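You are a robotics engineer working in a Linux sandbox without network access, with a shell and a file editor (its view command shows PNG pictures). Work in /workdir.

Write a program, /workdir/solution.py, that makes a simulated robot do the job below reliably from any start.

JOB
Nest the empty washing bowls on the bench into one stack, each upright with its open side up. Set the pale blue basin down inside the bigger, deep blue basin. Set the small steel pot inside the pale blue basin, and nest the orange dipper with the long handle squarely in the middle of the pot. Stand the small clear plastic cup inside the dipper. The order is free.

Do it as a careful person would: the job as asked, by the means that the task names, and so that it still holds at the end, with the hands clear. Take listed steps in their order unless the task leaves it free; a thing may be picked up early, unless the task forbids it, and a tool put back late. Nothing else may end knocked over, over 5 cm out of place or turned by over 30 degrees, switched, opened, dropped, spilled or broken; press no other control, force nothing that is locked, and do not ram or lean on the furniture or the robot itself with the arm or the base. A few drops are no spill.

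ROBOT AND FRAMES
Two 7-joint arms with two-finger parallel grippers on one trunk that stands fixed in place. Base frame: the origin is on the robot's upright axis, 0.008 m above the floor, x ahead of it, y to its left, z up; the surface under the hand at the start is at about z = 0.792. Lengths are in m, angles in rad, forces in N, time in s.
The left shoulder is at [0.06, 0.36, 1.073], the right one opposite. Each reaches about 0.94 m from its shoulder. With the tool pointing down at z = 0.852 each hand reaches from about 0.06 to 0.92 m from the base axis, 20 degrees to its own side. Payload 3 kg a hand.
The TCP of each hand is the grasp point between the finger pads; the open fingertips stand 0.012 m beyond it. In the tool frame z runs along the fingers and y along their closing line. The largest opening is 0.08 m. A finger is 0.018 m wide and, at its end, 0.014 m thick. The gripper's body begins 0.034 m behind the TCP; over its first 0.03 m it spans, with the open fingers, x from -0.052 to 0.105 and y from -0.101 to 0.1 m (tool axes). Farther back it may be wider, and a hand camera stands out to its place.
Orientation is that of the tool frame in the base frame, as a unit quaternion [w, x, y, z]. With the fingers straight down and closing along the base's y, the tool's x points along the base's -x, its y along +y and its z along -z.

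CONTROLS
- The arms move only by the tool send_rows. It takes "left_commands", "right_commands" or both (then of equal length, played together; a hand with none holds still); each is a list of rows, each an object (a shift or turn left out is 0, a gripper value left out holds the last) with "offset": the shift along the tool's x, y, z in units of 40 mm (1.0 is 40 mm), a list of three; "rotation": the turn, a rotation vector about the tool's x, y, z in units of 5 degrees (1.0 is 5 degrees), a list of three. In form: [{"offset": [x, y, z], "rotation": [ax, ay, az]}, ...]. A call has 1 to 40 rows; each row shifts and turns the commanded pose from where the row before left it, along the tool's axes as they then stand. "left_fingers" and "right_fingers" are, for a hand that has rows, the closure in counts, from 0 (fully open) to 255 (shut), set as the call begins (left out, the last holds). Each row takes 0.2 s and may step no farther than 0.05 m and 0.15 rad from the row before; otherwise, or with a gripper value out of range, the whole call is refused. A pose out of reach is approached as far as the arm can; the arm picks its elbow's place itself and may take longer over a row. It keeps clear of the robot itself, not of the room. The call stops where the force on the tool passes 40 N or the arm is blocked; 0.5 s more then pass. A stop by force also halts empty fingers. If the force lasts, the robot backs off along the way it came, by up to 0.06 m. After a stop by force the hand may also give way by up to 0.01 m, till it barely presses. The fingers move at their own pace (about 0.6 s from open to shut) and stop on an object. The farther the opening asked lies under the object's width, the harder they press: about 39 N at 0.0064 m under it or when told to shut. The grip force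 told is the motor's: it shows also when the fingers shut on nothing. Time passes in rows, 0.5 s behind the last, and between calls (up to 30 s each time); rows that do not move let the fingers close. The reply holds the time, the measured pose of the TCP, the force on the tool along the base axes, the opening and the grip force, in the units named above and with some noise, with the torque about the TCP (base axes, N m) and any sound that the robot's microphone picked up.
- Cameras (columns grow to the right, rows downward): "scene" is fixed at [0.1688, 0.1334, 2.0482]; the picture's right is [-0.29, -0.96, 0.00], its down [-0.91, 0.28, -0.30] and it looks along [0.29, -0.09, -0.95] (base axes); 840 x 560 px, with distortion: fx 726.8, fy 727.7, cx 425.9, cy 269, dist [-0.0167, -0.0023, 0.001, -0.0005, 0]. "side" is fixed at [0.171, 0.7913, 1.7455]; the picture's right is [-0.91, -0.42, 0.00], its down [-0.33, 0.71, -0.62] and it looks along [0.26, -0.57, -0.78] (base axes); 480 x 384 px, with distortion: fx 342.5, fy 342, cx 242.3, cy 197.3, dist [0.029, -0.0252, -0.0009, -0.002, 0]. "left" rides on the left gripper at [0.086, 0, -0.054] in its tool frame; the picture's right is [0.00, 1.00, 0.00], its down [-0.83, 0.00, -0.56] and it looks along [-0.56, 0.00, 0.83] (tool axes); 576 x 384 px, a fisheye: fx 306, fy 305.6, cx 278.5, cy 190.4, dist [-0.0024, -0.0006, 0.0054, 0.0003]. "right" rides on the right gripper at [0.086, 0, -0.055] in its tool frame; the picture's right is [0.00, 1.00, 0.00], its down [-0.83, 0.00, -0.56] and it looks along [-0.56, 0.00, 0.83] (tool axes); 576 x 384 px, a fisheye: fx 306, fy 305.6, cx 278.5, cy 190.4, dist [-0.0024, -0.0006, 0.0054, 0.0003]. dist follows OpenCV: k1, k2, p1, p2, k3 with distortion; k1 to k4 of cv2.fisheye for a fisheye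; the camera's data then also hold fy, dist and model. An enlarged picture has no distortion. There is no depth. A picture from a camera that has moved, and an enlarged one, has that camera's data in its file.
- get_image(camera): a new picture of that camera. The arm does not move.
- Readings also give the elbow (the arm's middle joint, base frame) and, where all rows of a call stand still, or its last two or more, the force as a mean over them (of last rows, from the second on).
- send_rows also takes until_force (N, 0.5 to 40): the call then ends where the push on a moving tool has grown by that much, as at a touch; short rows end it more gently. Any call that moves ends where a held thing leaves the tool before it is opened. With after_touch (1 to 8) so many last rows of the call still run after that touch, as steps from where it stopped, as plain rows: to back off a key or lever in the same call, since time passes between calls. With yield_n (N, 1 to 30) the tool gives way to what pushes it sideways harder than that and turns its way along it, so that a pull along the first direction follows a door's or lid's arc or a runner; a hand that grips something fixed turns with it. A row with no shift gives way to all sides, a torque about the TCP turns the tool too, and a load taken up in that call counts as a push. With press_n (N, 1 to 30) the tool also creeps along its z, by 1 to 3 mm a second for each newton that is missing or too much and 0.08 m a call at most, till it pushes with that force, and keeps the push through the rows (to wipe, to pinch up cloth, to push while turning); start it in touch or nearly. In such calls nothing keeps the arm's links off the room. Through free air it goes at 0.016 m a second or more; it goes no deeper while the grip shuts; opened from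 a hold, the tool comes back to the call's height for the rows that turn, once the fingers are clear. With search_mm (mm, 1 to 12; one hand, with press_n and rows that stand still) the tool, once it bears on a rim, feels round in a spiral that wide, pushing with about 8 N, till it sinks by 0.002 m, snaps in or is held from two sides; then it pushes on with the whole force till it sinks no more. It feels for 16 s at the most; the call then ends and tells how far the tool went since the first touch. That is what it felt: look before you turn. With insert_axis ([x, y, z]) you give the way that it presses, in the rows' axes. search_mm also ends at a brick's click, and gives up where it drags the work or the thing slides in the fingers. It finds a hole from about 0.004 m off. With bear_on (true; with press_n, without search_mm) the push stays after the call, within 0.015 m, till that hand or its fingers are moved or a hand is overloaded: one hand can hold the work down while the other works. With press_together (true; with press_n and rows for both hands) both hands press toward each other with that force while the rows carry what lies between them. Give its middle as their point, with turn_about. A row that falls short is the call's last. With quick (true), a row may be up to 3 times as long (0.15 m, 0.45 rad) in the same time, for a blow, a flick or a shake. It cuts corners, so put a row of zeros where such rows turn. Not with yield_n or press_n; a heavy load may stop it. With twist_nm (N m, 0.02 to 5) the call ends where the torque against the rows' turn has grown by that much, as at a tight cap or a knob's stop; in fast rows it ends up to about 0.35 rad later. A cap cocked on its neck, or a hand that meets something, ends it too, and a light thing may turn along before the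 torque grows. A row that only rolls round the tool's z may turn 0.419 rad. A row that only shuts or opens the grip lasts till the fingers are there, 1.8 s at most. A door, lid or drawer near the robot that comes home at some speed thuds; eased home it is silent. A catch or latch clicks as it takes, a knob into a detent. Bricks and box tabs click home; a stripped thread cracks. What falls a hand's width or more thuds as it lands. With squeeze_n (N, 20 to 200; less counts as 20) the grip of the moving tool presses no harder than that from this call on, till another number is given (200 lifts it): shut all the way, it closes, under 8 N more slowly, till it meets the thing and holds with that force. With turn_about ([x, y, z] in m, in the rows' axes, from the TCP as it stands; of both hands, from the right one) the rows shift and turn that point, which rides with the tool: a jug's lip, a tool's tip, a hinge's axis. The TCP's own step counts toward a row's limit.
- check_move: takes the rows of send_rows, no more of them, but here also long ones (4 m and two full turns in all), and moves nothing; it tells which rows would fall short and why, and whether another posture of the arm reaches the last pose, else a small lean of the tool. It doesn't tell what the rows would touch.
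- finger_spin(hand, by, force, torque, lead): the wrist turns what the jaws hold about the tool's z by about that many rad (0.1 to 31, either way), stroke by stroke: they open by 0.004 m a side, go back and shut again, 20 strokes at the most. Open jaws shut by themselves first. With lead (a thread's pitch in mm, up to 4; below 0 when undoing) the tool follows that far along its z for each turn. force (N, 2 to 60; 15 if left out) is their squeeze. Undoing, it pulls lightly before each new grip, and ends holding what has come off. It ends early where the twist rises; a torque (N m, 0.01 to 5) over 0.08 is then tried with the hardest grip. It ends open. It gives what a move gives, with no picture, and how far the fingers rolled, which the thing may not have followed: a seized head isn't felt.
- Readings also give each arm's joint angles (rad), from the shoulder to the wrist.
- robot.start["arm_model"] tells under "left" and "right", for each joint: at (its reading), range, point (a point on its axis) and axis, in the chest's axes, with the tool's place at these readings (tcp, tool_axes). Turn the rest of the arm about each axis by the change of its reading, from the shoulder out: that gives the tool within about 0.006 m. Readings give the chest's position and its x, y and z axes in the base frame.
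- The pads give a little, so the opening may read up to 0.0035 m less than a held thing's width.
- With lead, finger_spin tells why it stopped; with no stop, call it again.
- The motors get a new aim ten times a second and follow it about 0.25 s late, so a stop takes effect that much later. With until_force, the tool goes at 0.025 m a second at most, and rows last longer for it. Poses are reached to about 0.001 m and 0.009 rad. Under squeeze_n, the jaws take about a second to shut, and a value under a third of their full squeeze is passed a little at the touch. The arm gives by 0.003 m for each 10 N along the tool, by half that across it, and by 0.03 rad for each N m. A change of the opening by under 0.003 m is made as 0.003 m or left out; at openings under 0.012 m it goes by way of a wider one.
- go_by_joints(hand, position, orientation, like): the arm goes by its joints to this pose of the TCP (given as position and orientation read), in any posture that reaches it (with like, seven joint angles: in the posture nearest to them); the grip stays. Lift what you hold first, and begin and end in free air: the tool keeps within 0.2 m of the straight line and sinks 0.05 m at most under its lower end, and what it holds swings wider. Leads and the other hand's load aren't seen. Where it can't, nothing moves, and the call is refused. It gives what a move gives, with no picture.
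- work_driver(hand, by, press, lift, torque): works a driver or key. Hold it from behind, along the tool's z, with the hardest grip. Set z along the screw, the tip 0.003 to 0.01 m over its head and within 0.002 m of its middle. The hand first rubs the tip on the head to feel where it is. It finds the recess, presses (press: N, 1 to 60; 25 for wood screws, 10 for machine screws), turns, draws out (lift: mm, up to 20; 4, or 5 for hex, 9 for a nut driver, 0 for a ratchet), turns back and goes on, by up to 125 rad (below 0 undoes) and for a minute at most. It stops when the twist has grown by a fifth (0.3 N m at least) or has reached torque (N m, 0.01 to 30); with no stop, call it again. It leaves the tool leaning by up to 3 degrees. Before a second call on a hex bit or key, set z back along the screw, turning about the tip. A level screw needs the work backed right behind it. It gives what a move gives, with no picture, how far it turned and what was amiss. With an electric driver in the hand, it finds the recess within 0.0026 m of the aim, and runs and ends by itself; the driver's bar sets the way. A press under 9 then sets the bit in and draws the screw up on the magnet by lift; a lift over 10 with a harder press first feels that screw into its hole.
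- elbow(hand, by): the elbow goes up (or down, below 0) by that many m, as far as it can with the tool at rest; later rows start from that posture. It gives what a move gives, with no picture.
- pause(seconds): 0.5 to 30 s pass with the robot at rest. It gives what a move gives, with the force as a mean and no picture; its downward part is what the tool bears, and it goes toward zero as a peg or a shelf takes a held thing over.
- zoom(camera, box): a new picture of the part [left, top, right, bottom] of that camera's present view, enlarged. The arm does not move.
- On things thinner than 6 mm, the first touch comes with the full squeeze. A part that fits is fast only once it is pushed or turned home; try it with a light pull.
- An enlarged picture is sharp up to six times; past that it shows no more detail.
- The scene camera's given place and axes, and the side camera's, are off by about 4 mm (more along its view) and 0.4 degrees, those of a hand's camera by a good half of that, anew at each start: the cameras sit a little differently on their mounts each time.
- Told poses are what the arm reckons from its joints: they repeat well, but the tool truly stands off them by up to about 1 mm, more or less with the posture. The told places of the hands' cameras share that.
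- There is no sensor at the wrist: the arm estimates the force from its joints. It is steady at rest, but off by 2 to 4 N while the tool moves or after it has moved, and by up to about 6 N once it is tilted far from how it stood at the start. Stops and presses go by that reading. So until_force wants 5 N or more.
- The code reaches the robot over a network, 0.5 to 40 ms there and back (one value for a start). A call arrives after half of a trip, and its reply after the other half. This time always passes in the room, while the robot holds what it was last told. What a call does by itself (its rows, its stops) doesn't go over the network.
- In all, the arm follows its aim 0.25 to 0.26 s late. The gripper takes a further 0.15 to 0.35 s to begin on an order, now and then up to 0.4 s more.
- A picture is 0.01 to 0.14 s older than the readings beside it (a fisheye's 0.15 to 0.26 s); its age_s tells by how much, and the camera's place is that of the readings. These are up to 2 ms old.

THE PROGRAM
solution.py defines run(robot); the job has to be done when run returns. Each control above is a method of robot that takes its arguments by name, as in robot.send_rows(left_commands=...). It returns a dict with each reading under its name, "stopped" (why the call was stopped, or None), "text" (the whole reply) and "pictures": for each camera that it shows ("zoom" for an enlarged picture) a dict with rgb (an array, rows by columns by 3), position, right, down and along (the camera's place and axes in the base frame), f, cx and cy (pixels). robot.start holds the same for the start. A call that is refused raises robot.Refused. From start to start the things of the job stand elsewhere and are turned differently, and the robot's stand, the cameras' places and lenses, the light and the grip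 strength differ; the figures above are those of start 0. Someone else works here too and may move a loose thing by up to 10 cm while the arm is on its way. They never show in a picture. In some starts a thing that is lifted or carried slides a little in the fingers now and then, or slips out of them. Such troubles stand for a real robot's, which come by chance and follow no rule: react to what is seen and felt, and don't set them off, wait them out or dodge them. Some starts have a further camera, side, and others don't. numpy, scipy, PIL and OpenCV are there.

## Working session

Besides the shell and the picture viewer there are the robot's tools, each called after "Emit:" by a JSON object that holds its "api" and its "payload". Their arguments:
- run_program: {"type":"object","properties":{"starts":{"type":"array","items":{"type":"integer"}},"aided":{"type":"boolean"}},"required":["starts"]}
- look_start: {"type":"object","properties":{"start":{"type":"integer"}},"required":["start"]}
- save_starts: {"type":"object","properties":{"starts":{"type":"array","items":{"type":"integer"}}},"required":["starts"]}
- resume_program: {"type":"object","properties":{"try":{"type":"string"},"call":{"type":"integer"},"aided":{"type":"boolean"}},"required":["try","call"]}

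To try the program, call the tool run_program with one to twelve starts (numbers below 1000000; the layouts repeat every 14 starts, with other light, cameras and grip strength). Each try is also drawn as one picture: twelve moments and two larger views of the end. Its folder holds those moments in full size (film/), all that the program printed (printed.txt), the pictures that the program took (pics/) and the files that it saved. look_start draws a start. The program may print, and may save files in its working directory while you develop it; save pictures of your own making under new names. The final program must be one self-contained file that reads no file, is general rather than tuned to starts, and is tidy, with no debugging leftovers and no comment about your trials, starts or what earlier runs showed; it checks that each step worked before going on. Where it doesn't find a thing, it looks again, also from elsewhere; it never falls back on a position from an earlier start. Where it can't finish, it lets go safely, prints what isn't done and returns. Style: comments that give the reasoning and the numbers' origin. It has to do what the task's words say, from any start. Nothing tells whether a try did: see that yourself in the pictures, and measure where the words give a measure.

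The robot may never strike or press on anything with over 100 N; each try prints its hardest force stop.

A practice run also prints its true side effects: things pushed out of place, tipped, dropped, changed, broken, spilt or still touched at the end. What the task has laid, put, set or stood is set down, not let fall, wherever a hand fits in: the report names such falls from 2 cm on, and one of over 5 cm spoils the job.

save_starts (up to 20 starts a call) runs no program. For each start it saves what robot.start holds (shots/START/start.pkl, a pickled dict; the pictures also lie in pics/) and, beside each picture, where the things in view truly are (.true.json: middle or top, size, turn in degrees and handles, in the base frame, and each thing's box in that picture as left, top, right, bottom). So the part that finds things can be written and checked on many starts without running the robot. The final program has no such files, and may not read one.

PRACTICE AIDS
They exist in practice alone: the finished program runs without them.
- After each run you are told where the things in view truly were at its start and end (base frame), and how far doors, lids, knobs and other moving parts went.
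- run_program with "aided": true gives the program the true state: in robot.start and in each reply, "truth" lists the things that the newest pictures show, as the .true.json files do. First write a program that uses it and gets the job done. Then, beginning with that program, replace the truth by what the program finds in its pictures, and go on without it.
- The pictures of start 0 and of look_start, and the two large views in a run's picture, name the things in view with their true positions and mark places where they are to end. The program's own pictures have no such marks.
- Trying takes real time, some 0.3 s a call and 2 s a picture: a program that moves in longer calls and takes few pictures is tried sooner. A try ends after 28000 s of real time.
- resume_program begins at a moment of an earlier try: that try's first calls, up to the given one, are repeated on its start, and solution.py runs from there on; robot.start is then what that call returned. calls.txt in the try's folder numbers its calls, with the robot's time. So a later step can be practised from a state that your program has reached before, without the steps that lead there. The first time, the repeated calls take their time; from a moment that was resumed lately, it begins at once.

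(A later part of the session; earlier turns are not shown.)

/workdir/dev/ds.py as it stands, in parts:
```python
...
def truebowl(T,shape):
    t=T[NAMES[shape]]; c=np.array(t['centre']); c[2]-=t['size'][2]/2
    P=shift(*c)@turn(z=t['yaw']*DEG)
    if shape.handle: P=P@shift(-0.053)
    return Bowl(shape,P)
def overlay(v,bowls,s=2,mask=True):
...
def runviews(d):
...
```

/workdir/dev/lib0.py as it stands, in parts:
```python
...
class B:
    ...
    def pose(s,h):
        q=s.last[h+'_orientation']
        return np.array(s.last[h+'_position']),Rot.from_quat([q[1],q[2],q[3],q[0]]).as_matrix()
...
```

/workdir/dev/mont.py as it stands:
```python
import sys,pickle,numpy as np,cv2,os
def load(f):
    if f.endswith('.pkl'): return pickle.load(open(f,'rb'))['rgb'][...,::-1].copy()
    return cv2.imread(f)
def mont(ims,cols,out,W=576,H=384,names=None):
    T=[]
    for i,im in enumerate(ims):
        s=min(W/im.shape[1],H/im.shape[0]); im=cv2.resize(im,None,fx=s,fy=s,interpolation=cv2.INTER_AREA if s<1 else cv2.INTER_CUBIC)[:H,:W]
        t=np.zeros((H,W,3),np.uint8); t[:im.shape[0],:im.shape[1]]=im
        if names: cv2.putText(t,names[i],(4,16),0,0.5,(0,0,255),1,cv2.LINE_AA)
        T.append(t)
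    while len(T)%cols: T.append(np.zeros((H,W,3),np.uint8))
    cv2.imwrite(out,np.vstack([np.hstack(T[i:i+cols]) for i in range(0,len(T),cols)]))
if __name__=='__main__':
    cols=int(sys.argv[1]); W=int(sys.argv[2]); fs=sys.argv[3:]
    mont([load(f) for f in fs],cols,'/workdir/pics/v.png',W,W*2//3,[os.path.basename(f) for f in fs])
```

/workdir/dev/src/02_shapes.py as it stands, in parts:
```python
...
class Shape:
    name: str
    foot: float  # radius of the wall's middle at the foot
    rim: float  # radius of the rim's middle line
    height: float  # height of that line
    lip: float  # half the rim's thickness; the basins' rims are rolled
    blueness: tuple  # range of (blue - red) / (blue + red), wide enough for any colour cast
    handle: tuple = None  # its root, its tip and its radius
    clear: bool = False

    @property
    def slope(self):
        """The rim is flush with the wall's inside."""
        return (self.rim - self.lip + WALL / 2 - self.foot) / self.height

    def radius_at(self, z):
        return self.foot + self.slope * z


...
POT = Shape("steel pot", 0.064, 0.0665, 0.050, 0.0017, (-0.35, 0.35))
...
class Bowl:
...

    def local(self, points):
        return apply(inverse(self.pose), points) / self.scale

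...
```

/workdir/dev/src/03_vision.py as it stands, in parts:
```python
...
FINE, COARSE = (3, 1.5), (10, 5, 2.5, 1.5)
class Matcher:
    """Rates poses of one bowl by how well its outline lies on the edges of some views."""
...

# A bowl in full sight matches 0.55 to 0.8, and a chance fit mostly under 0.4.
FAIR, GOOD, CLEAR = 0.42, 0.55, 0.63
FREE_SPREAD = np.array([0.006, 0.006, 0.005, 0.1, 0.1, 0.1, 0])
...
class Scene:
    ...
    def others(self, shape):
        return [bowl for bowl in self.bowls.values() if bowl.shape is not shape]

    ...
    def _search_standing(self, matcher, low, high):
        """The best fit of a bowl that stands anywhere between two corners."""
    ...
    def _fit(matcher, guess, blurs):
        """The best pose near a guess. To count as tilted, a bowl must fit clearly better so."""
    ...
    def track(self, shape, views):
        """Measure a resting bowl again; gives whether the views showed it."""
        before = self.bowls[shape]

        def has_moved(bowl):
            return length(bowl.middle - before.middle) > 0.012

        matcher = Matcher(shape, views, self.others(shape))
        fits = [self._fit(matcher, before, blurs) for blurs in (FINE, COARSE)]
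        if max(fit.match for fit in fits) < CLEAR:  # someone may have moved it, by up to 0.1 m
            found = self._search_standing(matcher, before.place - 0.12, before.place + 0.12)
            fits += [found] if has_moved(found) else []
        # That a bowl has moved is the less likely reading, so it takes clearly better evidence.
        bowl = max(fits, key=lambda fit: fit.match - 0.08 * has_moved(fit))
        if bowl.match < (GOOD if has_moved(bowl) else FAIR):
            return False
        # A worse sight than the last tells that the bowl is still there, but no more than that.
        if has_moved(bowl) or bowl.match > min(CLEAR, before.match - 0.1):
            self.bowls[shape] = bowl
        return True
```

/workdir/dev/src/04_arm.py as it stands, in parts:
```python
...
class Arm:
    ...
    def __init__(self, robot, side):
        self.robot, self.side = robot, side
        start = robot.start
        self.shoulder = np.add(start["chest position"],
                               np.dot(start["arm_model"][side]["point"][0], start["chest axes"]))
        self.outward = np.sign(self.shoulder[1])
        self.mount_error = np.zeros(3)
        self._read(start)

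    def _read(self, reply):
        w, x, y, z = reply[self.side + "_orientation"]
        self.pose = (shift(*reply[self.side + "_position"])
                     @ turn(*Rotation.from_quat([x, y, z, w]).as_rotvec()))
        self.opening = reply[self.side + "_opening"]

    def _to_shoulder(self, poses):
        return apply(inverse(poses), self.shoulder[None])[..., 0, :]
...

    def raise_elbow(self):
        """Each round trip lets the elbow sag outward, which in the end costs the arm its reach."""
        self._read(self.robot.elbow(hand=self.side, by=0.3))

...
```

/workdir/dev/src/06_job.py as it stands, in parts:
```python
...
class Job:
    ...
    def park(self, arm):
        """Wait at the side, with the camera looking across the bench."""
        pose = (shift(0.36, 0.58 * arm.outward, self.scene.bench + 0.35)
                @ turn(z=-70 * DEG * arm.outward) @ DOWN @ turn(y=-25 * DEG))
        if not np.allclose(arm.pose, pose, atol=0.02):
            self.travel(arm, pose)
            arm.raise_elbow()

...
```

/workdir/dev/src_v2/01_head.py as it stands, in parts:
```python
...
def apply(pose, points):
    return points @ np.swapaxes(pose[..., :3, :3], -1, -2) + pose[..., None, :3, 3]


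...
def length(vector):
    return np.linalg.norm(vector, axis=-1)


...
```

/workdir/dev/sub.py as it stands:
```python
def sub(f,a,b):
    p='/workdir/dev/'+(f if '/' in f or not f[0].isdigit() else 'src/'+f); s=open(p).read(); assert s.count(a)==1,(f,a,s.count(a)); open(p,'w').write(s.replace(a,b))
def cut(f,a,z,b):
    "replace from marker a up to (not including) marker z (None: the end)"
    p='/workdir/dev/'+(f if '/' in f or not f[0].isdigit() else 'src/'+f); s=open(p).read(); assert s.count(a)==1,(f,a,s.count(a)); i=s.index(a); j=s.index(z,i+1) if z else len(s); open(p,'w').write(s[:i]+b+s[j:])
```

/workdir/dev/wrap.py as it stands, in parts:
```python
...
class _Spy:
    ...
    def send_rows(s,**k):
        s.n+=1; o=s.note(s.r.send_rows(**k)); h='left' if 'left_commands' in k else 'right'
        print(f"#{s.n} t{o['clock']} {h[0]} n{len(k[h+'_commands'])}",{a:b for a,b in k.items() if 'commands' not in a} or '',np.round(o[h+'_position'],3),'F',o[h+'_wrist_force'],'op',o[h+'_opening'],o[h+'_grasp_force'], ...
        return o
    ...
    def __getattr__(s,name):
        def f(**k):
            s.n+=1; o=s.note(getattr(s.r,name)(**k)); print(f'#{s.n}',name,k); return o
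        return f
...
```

Emit:
{"api": "run_program", "payload": {"starts": [32,33,34,35,36,37,38,39,40,41,42,43], "aided": true}}

```text
start 32: the program ran to its end; ended at 241 s after 124 calls; force stops 0; side effects: none; picture: runs/021_start32/film.png
truly, at the start (base frame, m): pale blue basin middle [0.597, -0.215, 0.858], turned -94.0 degrees; big blue basin middle [0.597, 0.256, 0.881], turned -94.0 degrees; steel pot middle [0.387, -0.051, 0.818], turned -94.0 degrees; orange water dipper middle [0.368, -0.543, 0.839], turned -136.0 degrees; clear dosing cup middle [0.489, 0.722, 0.828], turned 30.0 degrees; green spout cap middle [0.81, -0.359, 1.024], turned -104.0 degrees; body wash bottle middle [0.866, -0.284, 1.544], turned -92.0 degrees; body wash bottle middle [0.862, -0.371, 1.544], turned -94.0 degrees; toilet roll middle [0.91, -0.149, 1.499], turned -94.0 degrees; cream cleaner middle [0.854, -0.491, 1.562], turned -94.0 degrees; cream cleaner middle [0.903, 0.251, 1.562], turned -91.0 degrees
truly, at the end (base frame, m): pale blue basin middle [0.605, 0.261, 0.862], turned -50.0 degrees; big blue basin middle [0.597, 0.256, 0.881], turned -94.0 degrees; steel pot middle [0.623, 0.281, 0.826], turned -77.0 degrees; orange water dipper middle [0.58, 0.249, 0.851], turned -144.0 degrees; clear dosing cup middle [0.623, 0.28, 0.844], turned 30.0 degrees; sponge middle [0.538, -0.662, 0.809]; crumpled tissue middle [0.624, 0.632, 0.799], its own corners [[0.628, 0.579, 0.817], [0.61, 0.558, 0.793], [0.634, 0.705, 0.793], [0.64, 0.702, 0.819]], 29% lying open
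truly, parts that move: green bench drawer slides from 0 (shut) to 330 (open) mm: 0 at the start, 0 to 0 on the way, 0 at the end; blue bench drawer slides from 0 (shut) to 330 (open) mm: 0 at the start, 0 to 0 on the way, 0 at the end; yellow bench drawer slides from 0 (shut) to 330 (open) mm: 0 at the start, 0 to 0 on the way, 0 at the end

start 33: the program ran to its end; ended at 372 s after 195 calls; force stops 0; side effects: none; picture: runs/021_start33/film.png
truly, at the start (base frame, m): pale blue basin middle [0.593, -0.322, 0.874], turned -96.0 degrees; big blue basin middle [0.615, 0.148, 0.897], turned -96.0 degrees; steel pot middle [0.391, -0.149, 0.834], turned -96.0 degrees; orange water dipper middle [0.359, -0.43, 0.854], turned -96.0 degrees; clear dosing cup middle [0.558, 0.479, 0.843], turned -52.0 degrees; green spout cap middle [0.799, -0.476, 1.039], turned -106.0 degrees
truly, at the end (base frame, m): pale blue basin middle [0.622, 0.142, 0.878], turned -69.0 degrees; big blue basin middle [0.615, 0.148, 0.897], turned -96.0 degrees; steel pot middle [0.641, 0.159, 0.842], turned -84.0 degrees; orange water dipper middle [0.595, 0.133, 0.866], turned -150.0 degrees; clear dosing cup middle [0.641, 0.16, 0.859], turned -56.0 degrees; sponge middle [0.513, -0.766, 0.824]
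steel pot is not where it was | steel pot is not in sight | steel pot is not in sight | steel pot is not in sight | PUT orange dipper stand

start 34: the program ran to its end; ended at 235 s after 120 calls; force stops 0; side effects: none; picture: runs/021_start34/film.png
truly, at the start (base frame, m): pale blue basin middle [0.619, -0.177, 0.872], turned -86.0 degrees; big blue basin middle [0.556, 0.29, 0.895], turned -86.0 degrees; steel pot middle [0.389, -0.043, 0.832], turned -86.0 degrees; orange water dipper middle [0.409, -0.325, 0.852], turned -86.0 degrees; clear dosing cup middle [0.427, 0.758, 0.841], turned -58.0 degrees; green spout cap middle [0.85, -0.291, 1.037], turned -96.0 degrees; body wash bottle middle [0.898, -0.239, 1.549], turned -86.0 degrees; body wash bottle middle [0.891, -0.151, 1.549], turned -85.0 degrees; spray bottle trigger middle [0.944, -0.1, 1.031], turned to -0.0 degrees (shut 0.0, open 20.0); cream cleaner middle [0.906, -0.358, 1.565], turned -86.0 degrees; toilet roll middle [0.917, -0.012, 1.512], turned -86.0 degrees; washing-up liquid middle [0.85, -0.291, 0.919], turned -96.0 degrees
truly, at the end (base frame, m): pale blue basin middle [0.555, 0.287, 0.876], turned -25.0 degrees; big blue basin middle [0.556, 0.29, 0.895], turned -86.0 degrees; steel pot middle [0.57, 0.308, 0.84], turned -83.0 degrees; orange water dipper middle [0.552, 0.258, 0.864], turned -107.0 degrees; clear dosing cup middle [0.566, 0.31, 0.857], turned -53.0 degrees; crumpled tissue middle [0.529, 0.724, 0.813], its own corners [[0.54, 0.672, 0.83], [0.524, 0.649, 0.806], [0.528, 0.798, 0.806], [0.535, 0.795, 0.832]], 29% lying open; sponge middle [0.621, -0.628, 0.822]
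truly, parts that move: spray bottle trigger turns from 0 (shut) to 20 (open) degrees: -0 at the start, -0 to -0 on the way, -0 at the end; green bench drawer slides from 0 (shut) to 330 (open) mm: 0 at the start, 0 to 0 on the way, 0 at the end; yellow bench drawer slides from 0 (shut) to 330 (open) mm: 0 at the start, 0 to 0 on the way, 0 at the end

start 35: the program ran to its end; ended at 281 s after 141 calls; force stops 0; side effects: none; picture: runs/021_start35/film.png
truly, at the start (base frame, m): pale blue basin middle [0.64, -0.316, 0.868], turned -87.0 degrees; big blue basin middle [0.588, 0.152, 0.891], turned -87.0 degrees; steel pot middle [0.413, -0.177, 0.828], turned -87.0 degrees; orange water dipper middle [0.426, -0.46, 0.848], turned -87.0 degrees; clear dosing cup middle [0.532, 0.498, 0.837], turned 132.0 degrees
truly, at the end (base frame, m): pale blue basin middle [0.591, 0.147, 0.871], turned -44.0 degrees; big blue basin middle [0.588, 0.152, 0.891], turned -87.0 degrees; steel pot middle [0.611, 0.165, 0.836], turned -74.0 degrees; orange water dipper middle [0.569, 0.133, 0.86], turned -142.0 degrees; clear dosing cup middle [0.611, 0.169, 0.853], turned 137.0 degrees; crumpled tissue middle [0.563, 0.73, 0.808], its own corners [[0.573, 0.677, 0.826], [0.557, 0.654, 0.802], [0.565, 0.803, 0.802], [0.572, 0.801, 0.828]], 29% lying open
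truly, parts that move: green bench drawer slides from 0 (shut) to 330 (open) mm: 0 at the start, 0 to 0 on the way, 0 at the end; yellow bench drawer slides from 0 (shut) to 330 (open) mm: 0 at the start, 0 to 0 on the way, 0 at the end; blue bench drawer slides from 0 (shut) to 330 (open) mm: 0 at the start, 0 to 0 on the way, 0 at the end
steel pot has been moved

start 36: the program ran to its end; ended at 237 s after 124 calls; force stops 0; side effects: none; picture: runs/021_start36/film.png
truly, at the start (base frame, m): pale blue basin middle [0.61, -0.215, 0.862], turned -88.0 degrees; big blue basin middle [0.567, 0.254, 0.885], turned -88.0 degrees; steel pot middle [0.386, -0.072, 0.823], turned -88.0 degrees; orange water dipper middle [0.394, -0.355, 0.843], turned -88.0 degrees; clear dosing cup middle [0.49, 0.669, 0.832], turned 25.0 degrees; green spout cap middle [0.835, -0.339, 1.028], turned -98.0 degrees; cream cleaner middle [0.869, 0.34, 1.552], turned -86.0 degrees
truly, at the end (base frame, m): pale blue basin middle [0.573, 0.257, 0.866], turned -29.0 degrees; big blue basin middle [0.567, 0.253, 0.885], turned -88.0 degrees; steel pot middle [0.589, 0.277, 0.831], turned -77.0 degrees; orange water dipper middle [0.55, 0.242, 0.855], turned -137.0 degrees; clear dosing cup middle [0.591, 0.279, 0.848], turned 35.0 degrees; crumpled tissue middle [0.557, 0.694, 0.803], its own corners [[0.566, 0.641, 0.821], [0.55, 0.618, 0.797], [0.56, 0.767, 0.797], [0.567, 0.765, 0.823]], 29% lying open; sponge middle [0.592, -0.666, 0.813]

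start 37: the program ran to its end; ended at 312 s after 156 calls; force stops 0; side effects: none; picture: runs/021_start37/film.png
truly, at the start (base frame, m): pale blue basin middle [0.609, -0.208, 0.865], turned -91.0 degrees; big blue basin middle [0.587, 0.262, 0.888], turned -91.0 degrees; steel pot middle [0.333, -0.068, 0.825], turned -1.0 degrees; orange water dipper middle [0.387, -0.338, 0.845], turned -91.0 degrees; clear dosing cup middle [0.426, 0.679, 0.834], turned -127.0 degrees; green spout cap middle [0.829, -0.342, 1.03], turned -101.0 degrees
truly, at the end (base frame, m): pale blue basin middle [0.592, 0.265, 0.868], turned -30.0 degrees; big blue basin middle [0.587, 0.262, 0.888], turned -91.0 degrees; steel pot middle [0.61, 0.284, 0.833], turned 16.0 degrees; orange water dipper middle [0.58, 0.24, 0.857], turned -122.0 degrees; clear dosing cup middle [0.609, 0.286, 0.85], turned -131.0 degrees; sponge middle [0.571, -0.658, 0.815]; crumpled tissue middle [0.597, 0.684, 0.805], its own corners [[0.604, 0.631, 0.823], [0.586, 0.609, 0.799], [0.603, 0.758, 0.799], [0.61, 0.755, 0.825]], 29% lying open
truly, parts that move: green bench drawer slides from 0 (shut) to 330 (open) mm: 0 at the start, 0 to 0 on the way, 0 at the end; blue bench drawer slides from 0 (shut) to 330 (open) mm: 0 at the start, 0 to 0 on the way, 0 at the end; yellow bench drawer slides from 0 (shut) to 330 (open) mm: 0 at the start, 0 to 0 on the way, 0 at the end
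#103 FELL dipper tilt 0 r 0.53 up 0.05 m 0.72  err [-1.5  0.2  2.1]

start 38: the program ran to its end; ended at 302 s after 153 calls; force stops 0; side effects: none; picture: runs/021_start38/film.png
truly, at the start (base frame, m): pale blue basin middle [0.603, -0.115, 0.864], turned -86.0 degrees; big blue basin middle [0.542, 0.352, 0.887], turned -86.0 degrees; steel pot middle [0.374, 0.02, 0.824], turned -86.0 degrees; orange water dipper middle [0.393, -0.263, 0.844], turned -86.0 degrees; clear dosing cup middle [0.325, 0.711, 0.833], turned 15.0 degrees; conditioner bottle middle [0.853, 0.281, 1.552], turned -88.0 degrees; green spout cap middle [0.834, -0.23, 1.029], turned -96.0 degrees; cream cleaner middle [0.844, 0.408, 1.567], turned -83.0 degrees; toilet roll middle [0.896, 0.143, 1.506], turned -98.0 degrees; cream cleaner middle [0.837, 0.507, 1.567], turned -91.0 degrees; conditioner bottle flip lid middle [0.852, 0.281, 1.652], turned to -0.0 degrees (shut 0.0, open 150.0); spray bottle trigger middle [0.929, -0.039, 1.023], turned to -0.0 degrees (shut 0.0, open 20.0)
truly, at the end (base frame, m): pale blue basin middle [0.543, 0.353, 0.868], turned -12.0 degrees; big blue basin middle [0.542, 0.352, 0.887], turned -86.0 degrees; steel pot middle [0.558, 0.377, 0.832], turned -75.0 degrees; orange water dipper middle [0.544, 0.325, 0.856], turned -103.0 degrees; clear dosing cup middle [0.556, 0.378, 0.849], turned 18.0 degrees; sponge middle [0.603, -0.566, 0.814]; crumpled tissue middle [0.518, 0.749, 0.804], its own corners [[0.529, 0.697, 0.822], [0.514, 0.674, 0.798], [0.518, 0.823, 0.798], [0.525, 0.82, 0.824]], 29% lying open
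truly, parts that move: conditioner bottle flip lid turns from 0 (shut) to 150 (open) degrees: -0 at the start, -0 to -0 on the way, -0 at the end; spray bottle trigger turns from 0 (shut) to 20 (open) degrees: -0 at the start, -0 to -0 on the way, -0 at the end; green bench drawer slides from 0 (shut) to 330 (open) mm: 0 at the start, 0 to 0 on the way, 0 at the end; yellow bench drawer slides from 0 (shut) to 330 (open) mm: 0 at the start, 0 to 0 on the way, 0 at the end
#100 FELL dipper tilt 0 r 0.44 up 0.05 m 0.72  err [ 0.3 -0.6  1.1]

start 39: the program ran to its end; ended at 274 s after 140 calls; force stops 0; side effects: none; picture: runs/021_start39/film.png
truly, at the start (base frame, m): pale blue basin middle [0.656, -0.189, 0.864], turned -92.0 degrees; big blue basin middle [0.643, 0.282, 0.887], turned -92.0 degrees; steel pot middle [0.441, -0.031, 0.825], turned -92.0 degrees; orange water dipper middle [0.431, -0.314, 0.845], turned -92.0 degrees; clear dosing cup middle [0.576, 0.646, 0.834], turned -46.0 degrees; green spout cap middle [0.873, -0.327, 1.03], turned -102.0 degrees; washing-up liquid middle [0.873, -0.327, 0.911], turned -102.0 degrees
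truly, at the end (base frame, m): pale blue basin middle [0.644, 0.284, 0.868], turned -44.0 degrees; big blue basin middle [0.643, 0.282, 0.887], turned -92.0 degrees; steel pot middle [0.659, 0.304, 0.833], turned -93.0 degrees; orange water dipper middle [0.635, 0.259, 0.857], turned -116.0 degrees; clear dosing cup middle [0.658, 0.308, 0.85], turned -51.0 degrees; sponge middle [0.609, -0.638, 0.815]
truly, parts that move: blue bench drawer slides from 0 (shut) to 330 (open) mm: 0 at the start, 0 to 0 on the way, 0 at the end; green bench drawer slides from 0 (shut) to 330 (open) mm: 0 at the start, 0 to 0 on the way, 0 at the end; yellow bench drawer slides from 0 (shut) to 330 (open) mm: 0 at the start, 0 to 0 on the way, 0 at the end
clear cup is not where it was

start 40: the program ran to its end; ended at 231 s after 121 calls; force stops 0; side effects: none; picture: runs/021_start40/film.png
truly, at the start (base frame, m): pale blue basin middle [0.613, -0.168, 0.872], turned -89.0 degrees; big blue basin middle [0.578, 0.301, 0.895], turned -89.0 degrees; steel pot middle [0.391, -0.021, 0.832], turned -89.0 degrees; orange water dipper middle [0.394, -0.304, 0.852], turned -89.0 degrees; clear dosing cup middle [0.473, 0.616, 0.841], turned 61.0 degrees; green spout cap middle [0.836, -0.296, 1.037], turned -99.0 degrees; spray bottle trigger middle [0.942, -0.11, 1.031], turned to -0.0 degrees (shut 0.0, open 20.0); body wash bottle middle [0.886, -0.177, 1.555], turned -88.0 degrees; body wash bottle middle [0.888, -0.265, 1.555], turned -89.0 degrees; washing-up liquid middle [0.836, -0.296, 0.918], turned -99.0 degrees
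truly, at the end (base frame, m): pale blue basin middle [0.581, 0.303, 0.876], turned -30.0 degrees; big blue basin middle [0.578, 0.301, 0.895], turned -89.0 degrees; steel pot middle [0.597, 0.323, 0.84], turned -93.0 degrees; orange water dipper middle [0.577, 0.275, 0.864], turned -110.0 degrees; clear dosing cup middle [0.593, 0.329, 0.857], turned 60.0 degrees; sponge middle [0.588, -0.618, 0.822]; crumpled tissue middle [0.576, 0.718, 0.812], its own corners [[0.584, 0.665, 0.83], [0.567, 0.643, 0.806], [0.58, 0.791, 0.806], [0.587, 0.788, 0.832]], 29% lying open
truly, parts that move: spray bottle trigger turns from 0 (shut) to 20 (open) degrees: -0 at the start, -0 to -0 on the way, -0 at the end; green bench drawer slides from 0 (shut) to 330 (open) mm: 0 at the start, 0 to 0 on the way, 0 at the end; blue bench drawer slides from 0 (shut) to 330 (open) mm: 0 at the start, 0 to 0 on the way, 0 at the end; yellow bench drawer slides from 0 (shut) to 330 (open) mm: 0 at the start, 0 to 0 on the way, 0 at the end

start 41: the program ran to its end; ended at 293 s after 145 calls; force stops 0; side effects: none; picture: runs/021_start41/film.png
truly, at the start (base frame, m): pale blue basin middle [0.593, -0.216, 0.865], turned -94.0 degrees; big blue basin middle [0.598, 0.255, 0.888], turned -94.0 degrees; steel pot middle [0.385, -0.05, 0.825], turned -94.0 degrees; orange water dipper middle [0.472, -0.502, 0.845], turned -21.0 degrees; clear dosing cup middle [0.429, 0.694, 0.834], turned -141.0 degrees; green spout cap middle [0.804, -0.362, 1.03], turned -104.0 degrees; body wash bottle middle [0.86, -0.323, 1.549], turned -94.0 degrees; body wash bottle middle [0.865, -0.235, 1.549], turned -93.0 degrees; cream cleaner middle [0.851, -0.442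, 1.563], turned -95.0 degrees; spray bottle trigger middle [0.926, -0.187, 1.024], turned to -0.0 degrees (shut 0.0, open 20.0); toilet roll middle [0.911, -0.102, 1.506], turned -95.0 degrees; washing-up liquid middle [0.804, -0.362, 0.911], turned -104.0 degrees
truly, at the end (base frame, m): pale blue basin middle [0.609, 0.258, 0.868], turned -52.0 degrees; big blue basin middle [0.598, 0.255, 0.888], turned -94.0 degrees; steel pot middle [0.627, 0.276, 0.833], turned -76.0 degrees; orange water dipper middle [0.585, 0.246, 0.857], turned -143.0 degrees; clear dosing cup middle [0.626, 0.277, 0.85], turned -139.0 degrees; sponge middle [0.529, -0.662, 0.815]
truly, parts that move: spray bottle trigger turns from 0 (shut) to 20 (open) degrees: -0 at the start, -0 to -0 on the way, -0 at the end; green bench drawer slides from 0 (shut) to 330 (open) mm: 0 at the start, 0 to 0 on the way, 0 at the end; blue bench drawer slides from 0 (shut) to 330 (open) mm: 0 at the start, 0 to 0 on the way, 0 at the end; yellow bench drawer slides from 0 (shut) to 330 (open) mm: 0 at the start, 0 to 0 on the way, 0 at the end
steel pot is not where it was

start 42: the program ran to its end; ended at 238 s after 124 calls; force stops 0; side effects: none; picture: runs/021_start42/film.png
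truly, at the start (base frame, m): pale blue basin middle [0.619, -0.201, 0.857], turned -88.0 degrees; big blue basin middle [0.57, 0.268, 0.881], turned -88.0 degrees; steel pot middle [0.393, -0.059, 0.818], turned -88.0 degrees; orange water dipper middle [0.404, -0.343, 0.838], turned -88.0 degrees; clear dosing cup middle [0.375, 0.568, 0.827], turned 25.0 degrees; green spout cap middle [0.846, -0.322, 1.023], turned -98.0 degrees
truly, at the end (base frame, m): pale blue basin middle [0.568, 0.262, 0.861], turned -43.0 degrees; big blue basin middle [0.57, 0.268, 0.881], turned -88.0 degrees; steel pot middle [0.583, 0.282, 0.826], turned -68.0 degrees; orange water dipper middle [0.545, 0.245, 0.85], turned -136.0 degrees; clear dosing cup middle [0.58, 0.283, 0.843], turned 32.0 degrees; sponge middle [0.607, -0.651, 0.808]; crumpled tissue middle [0.555, 0.723, 0.798], its own corners [[0.564, 0.67, 0.816], [0.548, 0.648, 0.792], [0.556, 0.797, 0.792], [0.563, 0.794, 0.818]], 29% lying open
truly, parts that move: green bench drawer slides from 0 (shut) to 330 (open) mm: 0 at the start, 0 to 0 on the way, 0 at the end

start 43: the program ran to its end; ended at 376 s after 199 calls; force stops 0; side effects: none; picture: runs/021_start43/film.png
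truly, at the start (base frame, m): pale blue basin middle [0.65, -0.328, 0.868], turned -95.0 degrees; big blue basin middle [0.737, 0.189, 0.891], turned -4.0 degrees; steel pot middle [0.445, -0.158, 0.828], turned -95.0 degrees; orange water dipper middle [0.419, -0.44, 0.848], turned -95.0 degrees; clear dosing cup middle [0.64, 0.562, 0.837], turned 118.0 degrees
truly, at the end (base frame, m): pale blue basin middle [0.74, 0.194, 0.872], turned -77.0 degrees; big blue basin middle [0.737, 0.189, 0.891], turned -4.0 degrees; steel pot middle [0.762, 0.209, 0.836], turned -96.0 degrees; orange water dipper middle [0.726, 0.17, 0.86], turned -132.0 degrees; clear dosing cup middle [0.761, 0.209, 0.853], turned 114.0 degrees; sponge middle [0.579, -0.773, 0.818]
truly, parts that move: green bench drawer slides from 0 (shut) to 330 (open) mm: 0 at the start, 0 to 0 on the way, 0 at the end; yellow bench drawer slides from 0 (shut) to 330 (open) mm: 0 at the start, 0 to 0 on the way, 0 at the end; blue bench drawer slides from 0 (shut) to 330 (open) mm: 0 at the start, 0 to 0 on the way, 0 at the end; spray bottle trigger turns from 0 (shut) to 20 (open) degrees: -0 at the start, -0 to -0 on the way, -0 at the end
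PUT orange dipper stand | PUT orange dipper stand | hand met something on its way to the orange dipper
```

```bash
cd /workdir && grep -n "not in sight\|PICK\|PUT" runs/021_start33/log.txt | cut -c1-130; awk '/PICK orange/{f=1} f' runs/021_start33/log.txt | sed -n '14,34p' | cut -c1-150; echo; grep -n "PICK\|PUT\|Looking" runs/021_start43/log.txt | cut -c1-130; grep -B12 "hand met" runs/021_start43/log.txt | cut -c1-150
```

```text
26:    PICK pale blue basin left az 165 z [ 0.42 -0.11 -0.9 ] x [ 0.26  0.97 -0.  ] rel [ 0.42 -0.11 -0.9 ]
58:    PUT pale blue basin nest
69:    PICK steel pot left az -150 z [ 0.04  0.02 -1.  ] x [-0.5   0.87 -0.  ] rel [ 0.04  0.02 -1.  ]
100:    PICK steel pot left az -150 z [ 0.04  0.02 -1.  ] x [-0.5   0.87 -0.  ] rel [ 0.04  0.02 -1.  ]
127:    PUT steel pot nest
140:    PICK orange dipper right az -52 z [-0.1   0.12 -0.99] x [-0.78 -0.62 -0.  ] rel [-0.11 -0.11 -0.99]
160:Looking again: the steel pot is not in sight
169:Looking again: the steel pot is not in sight
178:Looking again: the steel pot is not in sight
192:Looking PUT orange dipper stand
218:    PICK orange dipper right az -0 z [-0.16  0.   -0.99] x [-0.01 -1.   -0.  ] rel [-0.14 -0.08 -0.99]
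245:    PUT orange dipper nest
258:    PICK clear cup left az 0 z [ 0. -0. -1.] x [-0.5   0.87 -0.  ] rel [ 0. -0. -1.]
285:    PUT clear cup nest
    look_at_load orange at [ 0.365 -0.386  0.838] tilt 2.8 s 0.994 m 0.56 | err [ 0.5 -1.5  2.6] truetilt 1 tcp r,z 0.0582 0.0679 (0.2s)
#104 check every row is in reach
#105 t212.6 r n23  [0.631 0.101 1.079] F [0.3, -0.9, -0.8] op 0.0032 28.6  
#106 pic right
    look_at_load orange at [0.644 0.159 1.011] tilt 0.8 s 0.994 m 0.65 | err [ 0.2 -1.1  1.6] truetilt 2 tcp r,z 0.0584 0.0685 (0.2s)
    search    steel  at [0.643 0.157 0.818] tilt 0.0 s 0.993 m 0.41 | err [ 1.1 -1.7  2.3] truetilt 0 (0.2s)
    track steel  at [0.642 0.159 0.815] tilt 0.0 s 0.993 m 0.80 | err [-0.2  0.1 -0.8] truetilt 0 UNSEEN (0.4s)
Looking again: the steel pot is not in sight
#107 pic right
    look_at_load orange at [0.643 0.158 1.011] tilt 0.6 s 0.994 m 0.66 | err [-0.2 -1.4  1.8] truetilt 2 tcp r,z 0.0582 0.0682 (0.2s)
#108 check every row is in reach
#109 t215.8 r n9  [0.63  0.102 1.076] F [1.5, -1.0, -1.3] op 0.0032 28.9  
#110 pic right
    look_at_load orange at [0.642 0.159 1.008] tilt 0.1 s 0.994 m 0.66 | err [-0.2 -1.8  2.3] truetilt 1 tcp r,z 0.0583 0.0678 (0.2s)
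    search    steel  at [0.643 0.158 0.813] tilt 0.0 s 0.993 m 0.41 | err [ 0.7 -0.8 -2.6] truetilt 0 (0.2s)
    track steel  at [0.642 0.159 0.815] tilt 0.0 s 0.993 m 0.80 | err [-0.2  0.1 -0.8] truetilt 0 UNSEEN (0.4s)
Looking again: the steel pot is not in sight
#111 pic right
    look_at_load orange at [0.642 0.159 1.008] tilt 0.2 s 0.994 m 0.66 | err [-0.2 -1.9  2.4] truetilt 1 tcp r,z 0.0582 0.0676 (0.2s)
#112 check every row is in reach
#113 t219.0 r n9  [0.63  0.102 1.076] F [1.4, -0.9, -1.3] op 0.0032 28.9  

26:    PICK pale blue basin left az 150 z [ 0.37 -0.22 -0.9 ] x [ 0.5   0.87 -0.  ] rel [ 0.37 -0.22 -0.9 ]
57:    PUT pale blue basin nest
68:    PICK steel pot left az -150 z [ 0.04  0.02 -1.  ] x [-0.5   0.87 -0.  ] rel [ 0.04  0.02 -1.  ]
95:    PUT steel pot nest
108:    PICK orange dipper right az -21 z [-0.15  0.06 -0.99] x [-0.36 -0.93 -0.  ] rel [-0.04 -0.15 -0.99]
133:Looking PUT orange dipper stand
144:    PICK orange dipper left az -136 z [ 0.29 -0.08 -0.95] x [-0.65  0.72 -0.26] rel [ 0.08  0.29 -0.95]
169:Looking PUT orange dipper stand
178:    PICK orange dipper left az -169 z [ 0.16  0.03 -0.99] x [-0.18  0.98 -0.  ] rel [-0.11  0.11 -0.99]
189:Looking again: the hand met something on its way to the orange dipper
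210:    PICK orange dipper left az -170 z [ 0.16  0.03 -0.99] x [-0.17  0.98 -0.  ] rel [-0.11  0.11 -0.99]
237:    PUT orange dipper nest
249:    PICK clear cup left az 0 z [ 0. -0. -1.] x [-0.97  0.26 -0.  ] rel [ 0. -0. -1.]
275:    PUT clear cup nest
#126 check every row is in reach
    PICK orange dipper left az -169 z [ 0.16  0.03 -0.99] x [-0.18  0.98 -0.  ] rel [-0.11  0.11 -0.99]
#127 t235.2 l n4 {'squeeze_n': 200, 'left_fingers': 159} [ 0.518 -0.081  1.083] F [-3.2, -2.0, 0.6] op 0.0305 0.0  
#128 t237.4 l n8  [ 0.482 -0.257  1.082] F [-2.5, -3.4, -0.6] op 0.0305 0.1  
#129 pic left
    track orange at [ 0.548 -0.246  0.802] tilt 0.0 s 0.996 m 0.78 | err [ 1.5 -0.8  0.3] truetilt 0 (0.2s)
#130 t241.0 l n14  [ 0.483 -0.257  0.921] F [-2.1, -3.6, -0.5] op 0.0305 0.1  
#131 pic left
    track orange at [ 0.548 -0.244  0.804] tilt 0.0 s 0.996 m 0.80 | err [1.1 0.3 1.8] truetilt 0 (0.4s)
#132 t242.5 l n3  [ 0.482 -0.256  0.923] F [-3.7, -4.6, -1.1] op 0.0305 0.1  
#133 t244.5 l n13 {'until_force': 6} [ 0.485 -0.255  0.903] F [-3.5, -3.7, -0.3] op 0.0305 0.1 STOP stopped in row 7 (left hand): the force on the too
#134 t245.8 l n4  [ 0.481 -0.256  0.922] F [-2.3, -4.6, -0.2] op 0.0305 0.1  
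Looking again: the hand met something on its way to the orange dipper
```

```bash
cd /workdir && sed -n '143,170p' runs/021_start43/log.txt | grep -v " pic "| cut -c1-190; grep -h "^#133 " runs/021_start43/log.txt; cd dev; python - <<'E'
from ds import *
V=runviews('021_start33'); v=V[106]; T=v.truth
b=truebowl(T,POT)
cv2.imwrite('/workdir/pics/v.png',overlay(v,[b]))
np.set_printoptions(suppress=True,precision=2)
for f in sorted(glob.glob('/workdir/runs/021_start43/v*.pkl')):
    p=pickle.load(open(f,'rb')); st=p['state']
    if p['camera']=='left' and 95<p['n']<160: print(p['n'],np.array(st['left_position']),np.array(st['left_joint angles']),np.array(st['left_elbow']),st['left_wrist_force'])
E
```

```text
#100 check every row is in reach
    PICK orange dipper left az -136 z [ 0.29 -0.08 -0.95] x [-0.65  0.72 -0.26] rel [ 0.08  0.29 -0.95]
#101 t190.7 l n4 {'squeeze_n': 200, 'left_fingers': 159} [0.36  0.579 1.154] F [-2.2, -3.3, -2.5] op 0.03 0.0  
#102 t196.8 l n28  [ 0.488 -0.285  1.084] F [-2.0, -2.3, 1.3] op 0.03 0.2  
    track orange at [ 0.546 -0.246  0.805] tilt 0.0 s 0.996 m 0.75 | err [ 0.5 -0.6  3.3] truetilt 0 (0.2s)
#104 t200.4 l n14  [ 0.49  -0.282  0.923] F [-3.2, -2.9, -0.7] op 0.03 0.1  
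    track orange at [ 0.546 -0.245  0.804] tilt 0.0 s 0.996 m 0.78 | err [0.6 0.  2.4] truetilt 0 (0.4s)
#106 t202.1 l n3  [ 0.49  -0.282  0.921] F [-2.4, -3.4, -0.3] op 0.03 0.0  
#107 t205.2 l n13 {'until_force': 6} [ 0.503 -0.286  0.874] F [-3.0, -1.8, 0.1] op 0.03 0.0  
#108 t206.9 l n4 {'squeeze_n': 200, 'left_fingers': 255} [ 0.504 -0.286  0.874] F [-2.4, -1.2, 1.0] op 0.0036 36.6  
#109 t208.4 l n5  [ 0.503 -0.286  0.904] F [-3.9, -2.9, -1.1] op 0.0036 36.1  
    look_at_load orange at [ 0.546 -0.248  0.833] tilt 1.5 s 0.996 m 0.64 | err [2.1 0.9 1.6] truetilt 1 tcp r,z 0.0590 0.0696 (0.2s)
#111 check every row is in reach
#112 t210.6 l n7  [ 0.49  -0.258  0.932] F [-1.3, -2.8, -0.8] op 0.0036 36.4  
    look_at_load orange at [ 0.547 -0.245  0.863] tilt 0.5 s 0.996 m 0.63 | err [ 5.6 -0.9  2.4] truetilt 1 tcp r,z 0.0589 0.0689 (0.2s)
#114 t211.9 l n3  [ 0.488 -0.254  0.931] F [-3.2, -2.6, -2.2] op 0.0036 36.3  
    look_at_load orange at [ 0.547 -0.245  0.862] tilt 0.4 s 0.996 m 0.62 | err [ 4.9 -1.2  2.1] truetilt 1 tcp r,z 0.0592 0.0695 (0.2s)
#116 t213.3 l n3  [ 0.489 -0.255  0.932] F [-4.1, -2.6, -1.2] op 0.0036 36.3  
#117 t217.3 l n18 {'until_force': 6} [ 0.489 -0.254  0.874] F [-3.5, -3.1, 1.1] op 0.0036 35.9 STOP stopped in row 18 (left hand): the force on the tool changed by as much as was asked; the 
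#118 t219.1 l n4 {'squeeze_n': 200, 'left_fingers': 159} [ 0.489 -0.254  0.874] F [-3.9, -3.2, 1.1] op 0.0295 0.0  
#119 t220.8 l n6  [ 0.477 -0.244  0.921] F [-2.5, -3.5, -1.8] op 0.0295 0.0  
Looking PUT orange dipper stand
#120 t224.1 l n14  [ 0.476 -0.244  1.082] F [-2.8, -1.3, -3.1] op 0.0295 0.0  
#133 t244.5 l n13 {'until_force': 6} [ 0.485 -0.255  0.903] F [-3.5, -3.7, -0.3] op 0.0305 0.1 STOP stopped in row 7 (left hand): the force on the tool changed by as much as was asked; the commanded pose now li 
103 [ 0.49 -0.28  1.08] [-1.41 -1.05  1.82  1.17  0.89  1.28 -0.17] [0.09 0.07 1.21] [-2.0, -2.3, 1.3]
105 [ 0.49 -0.28  0.92] [-1.37 -1.2   1.95  1.35  1.01  1.02 -0.22] [0.07 0.04 1.16] [-3.2, -2.9, -0.7]
110 [ 0.5  -0.29  0.9 ] [-1.44 -1.24  1.98  1.28  1.01  1.02 -0.21] [0.09 0.04 1.15] [-3.9, -2.9, -1.1]
113 [ 0.49 -0.26  0.93] [-1.35 -1.05  2.03  1.53  1.06  0.88 -0.83] [0.07 0.06 1.2 ] [-1.3, -2.8, -0.8]
115 [ 0.49 -0.25  0.93] [-1.35 -1.03  2.04  1.55  1.07  0.87 -0.92] [0.07 0.06 1.2 ] [-3.2, -2.6, -2.2]
123 [ 0.39 -0.18  1.08] [-1.32 -0.86  1.84  1.33  0.75  1.78 -0.28] [0.07 0.09 1.26] [-3.9, -0.7, 2.4]
125 [ 0.52 -0.08  1.08] [-1.55 -0.86  1.83  1.33  0.7   1.76 -0.53] [0.13 0.1  1.26] [-3.3, -1.9, 0.7]
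129 [ 0.48 -0.26  1.08] [-1.5  -0.97  1.94  1.09  0.76  1.46 -0.72] [0.12 0.08 1.23] [-2.5, -3.4, -0.6]
131 [ 0.48 -0.26  0.92] [-1.45 -1.12  2.04  1.31  0.87  1.18 -0.78] [0.1  0.05 1.18] [-2.1, -3.6, -0.5]
138 [0.45 0.55 1.19] [-1.45 -0.42  0.87  2.    0.16  1.63 -0.67] [0.11 0.27 1.38] [-3.7, -1.6, 1.6]
140 [0.45 0.15 1.19] [-1.11 -0.79  1.1   1.92  0.66  1.9  -0.12] [0.04 0.15 1.32] [-2.4, -2.4, 1.7]
152 [ 0.48 -0.26  1.08] [-1.51 -0.99  1.92  1.08  0.79  1.48 -0.73] [0.12 0.08 1.22] [-2.0, -1.9, 0.7]
154 [ 0.48 -0.26  0.92] [-1.44 -1.13  2.01  1.32  0.9   1.19 -0.79] [0.09 0.05 1.18] [-3.0, -2.9, 0.3]
159 [ 0.49 -0.26  0.9 ] [-1.46 -1.16  2.03  1.31  0.91  1.16 -0.8 ] [0.1  0.05 1.17] [-3.8, -0.9, -0.5]
```

View /workdir/pics/v.png

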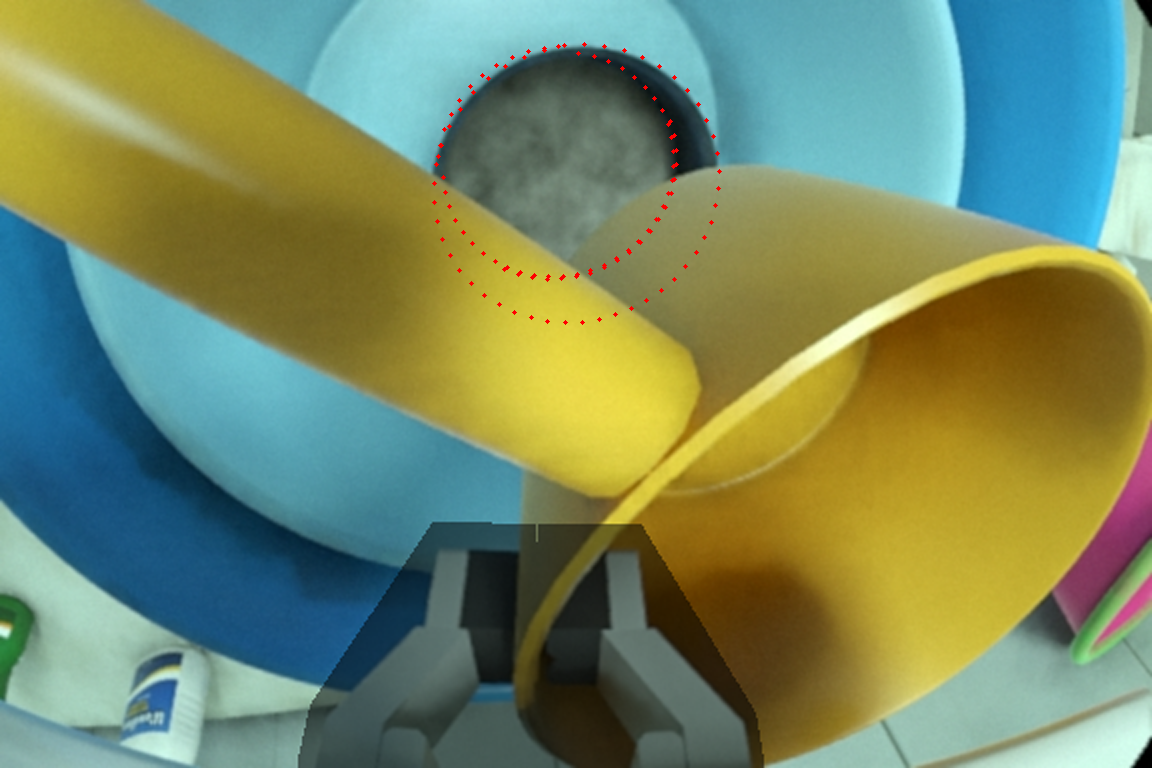

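```bash
cd /workdir/dev && python - <<'E'
from sub import *
cut('04_arm.py','    def raise_elbow(self):','    @property\n    def holds_something','''    def settle(self):
        """Take up the same posture at every rest.

        Otherwise each round trip winds the shoulder on a little, until the arm loses its reach.
        """
        if self.rest_joints is None:
            self.rest_joints = self.joints
        if not np.allclose(self.joints, self.rest_joints, atol=0.2):
            x, y, z, w = Rotation.from_matrix(self.pose[:3, :3]).as_quat().tolist()
            self._read(self.robot.go_by_joints(hand=self.side, position=self.pose[:3, 3].tolist(),
                                               orientation=[w, x, y, z], like=self.rest_joints))

''')
sub('04_arm.py','''        self.mount_error = np.zeros(3)
''','''        self.mount_error = np.zeros(3)
        self.rest_joints = None
''')
sub('04_arm.py','''        self.opening = reply[self.side + "_opening"]
''','''        self.opening = reply[self.side + "_opening"]
        self.joints = list(reply[self.side + "_joint angles"])
''')
sub('06_job.py','arm.raise_elbow()','arm.settle()')
cut('03_vision.py','''        def has_moved(bowl):''','''        # A worse sight than the last''','''        def has_moved(bowl):
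            return length(bowl.marks - before.marks).max() > 0.012

        matcher, needed = Matcher(shape, views, self.others(shape)), FAIR
        fits = [self._fit(matcher, before, blurs) for blurs in (FINE, COARSE)]
        if max(fit.match for fit in fits) < CLEAR:  # someone may have moved it, by up to 0.1 m
            fits.append(self._search_standing(matcher, before.place - 0.12, before.place + 0.12))
            if not has_moved(fits[-1]):  # chance would hardly have led the search back here
                needed = WEAK
        # That a bowl has moved is the less likely reading, so it takes clearly better evidence.
        bowl = max(fits, key=lambda fit: fit.match - 0.08 * has_moved(fit))
        if bowl.match < (GOOD if has_moved(bowl) else needed):
            return False
''')
sub('03_vision.py','''# A bowl in full sight matches 0.55 to 0.8, and a chance fit mostly under 0.4.
FAIR, GOOD, CLEAR = 0.42, 0.55, 0.63''','''# A bowl in full sight matches 0.55 to 0.8, a half hidden one or a chance fit about 0.4.
WEAK, FAIR, GOOD, CLEAR = 0.30, 0.42, 0.55, 0.63''')
sub('02_shapes.py','''    def local(self, points):''','''    @property
    def marks(self):
        """Its middle and its handle's tip: if these stay, it has not moved."""
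        handle = self.shape.handle
        return np.array([self.middle, *(apply(self.pose, np.array(handle[1:2])) if handle else ())])

    def local(self, points):''')
sub('wrap.py',"""o.get('heard',''))""","""'J',np.round(o[h+'_joint angles'][:3],1))""")
sub('wrap.py',"""print(f'#{s.n}',name,k); return o""","""print(f'#{s.n}',name,o[k['hand']+'_joint angles']); return o""")
E
./build.sh wrap; cat > jmax.sh <<'E'
#!/bin/sh
# largest |j1|,|j3| per run
for d in /workdir/runs/$1_*; do python3 - $d <<'P'
import sys,re
J=[list(map(float,m.split())) for m in re.findall(r'J \[([^\]]*)\]',open(sys.argv[1]+'/log.txt').read())]
print(sys.argv[1].split('start')[-1],'j1 %.1f..%.1f j3 %.1f..%.1f'%(min(j[0] for j in J),max(j[0] for j in J),min(j[2] for j in J),max(j[2] for j in J)),'resets',open(sys.argv[1]+'/log.txt').read().count('go_by'),end=' | ')
P
done
E
chmod +x jmax.sh
```

```text
(no output)
```

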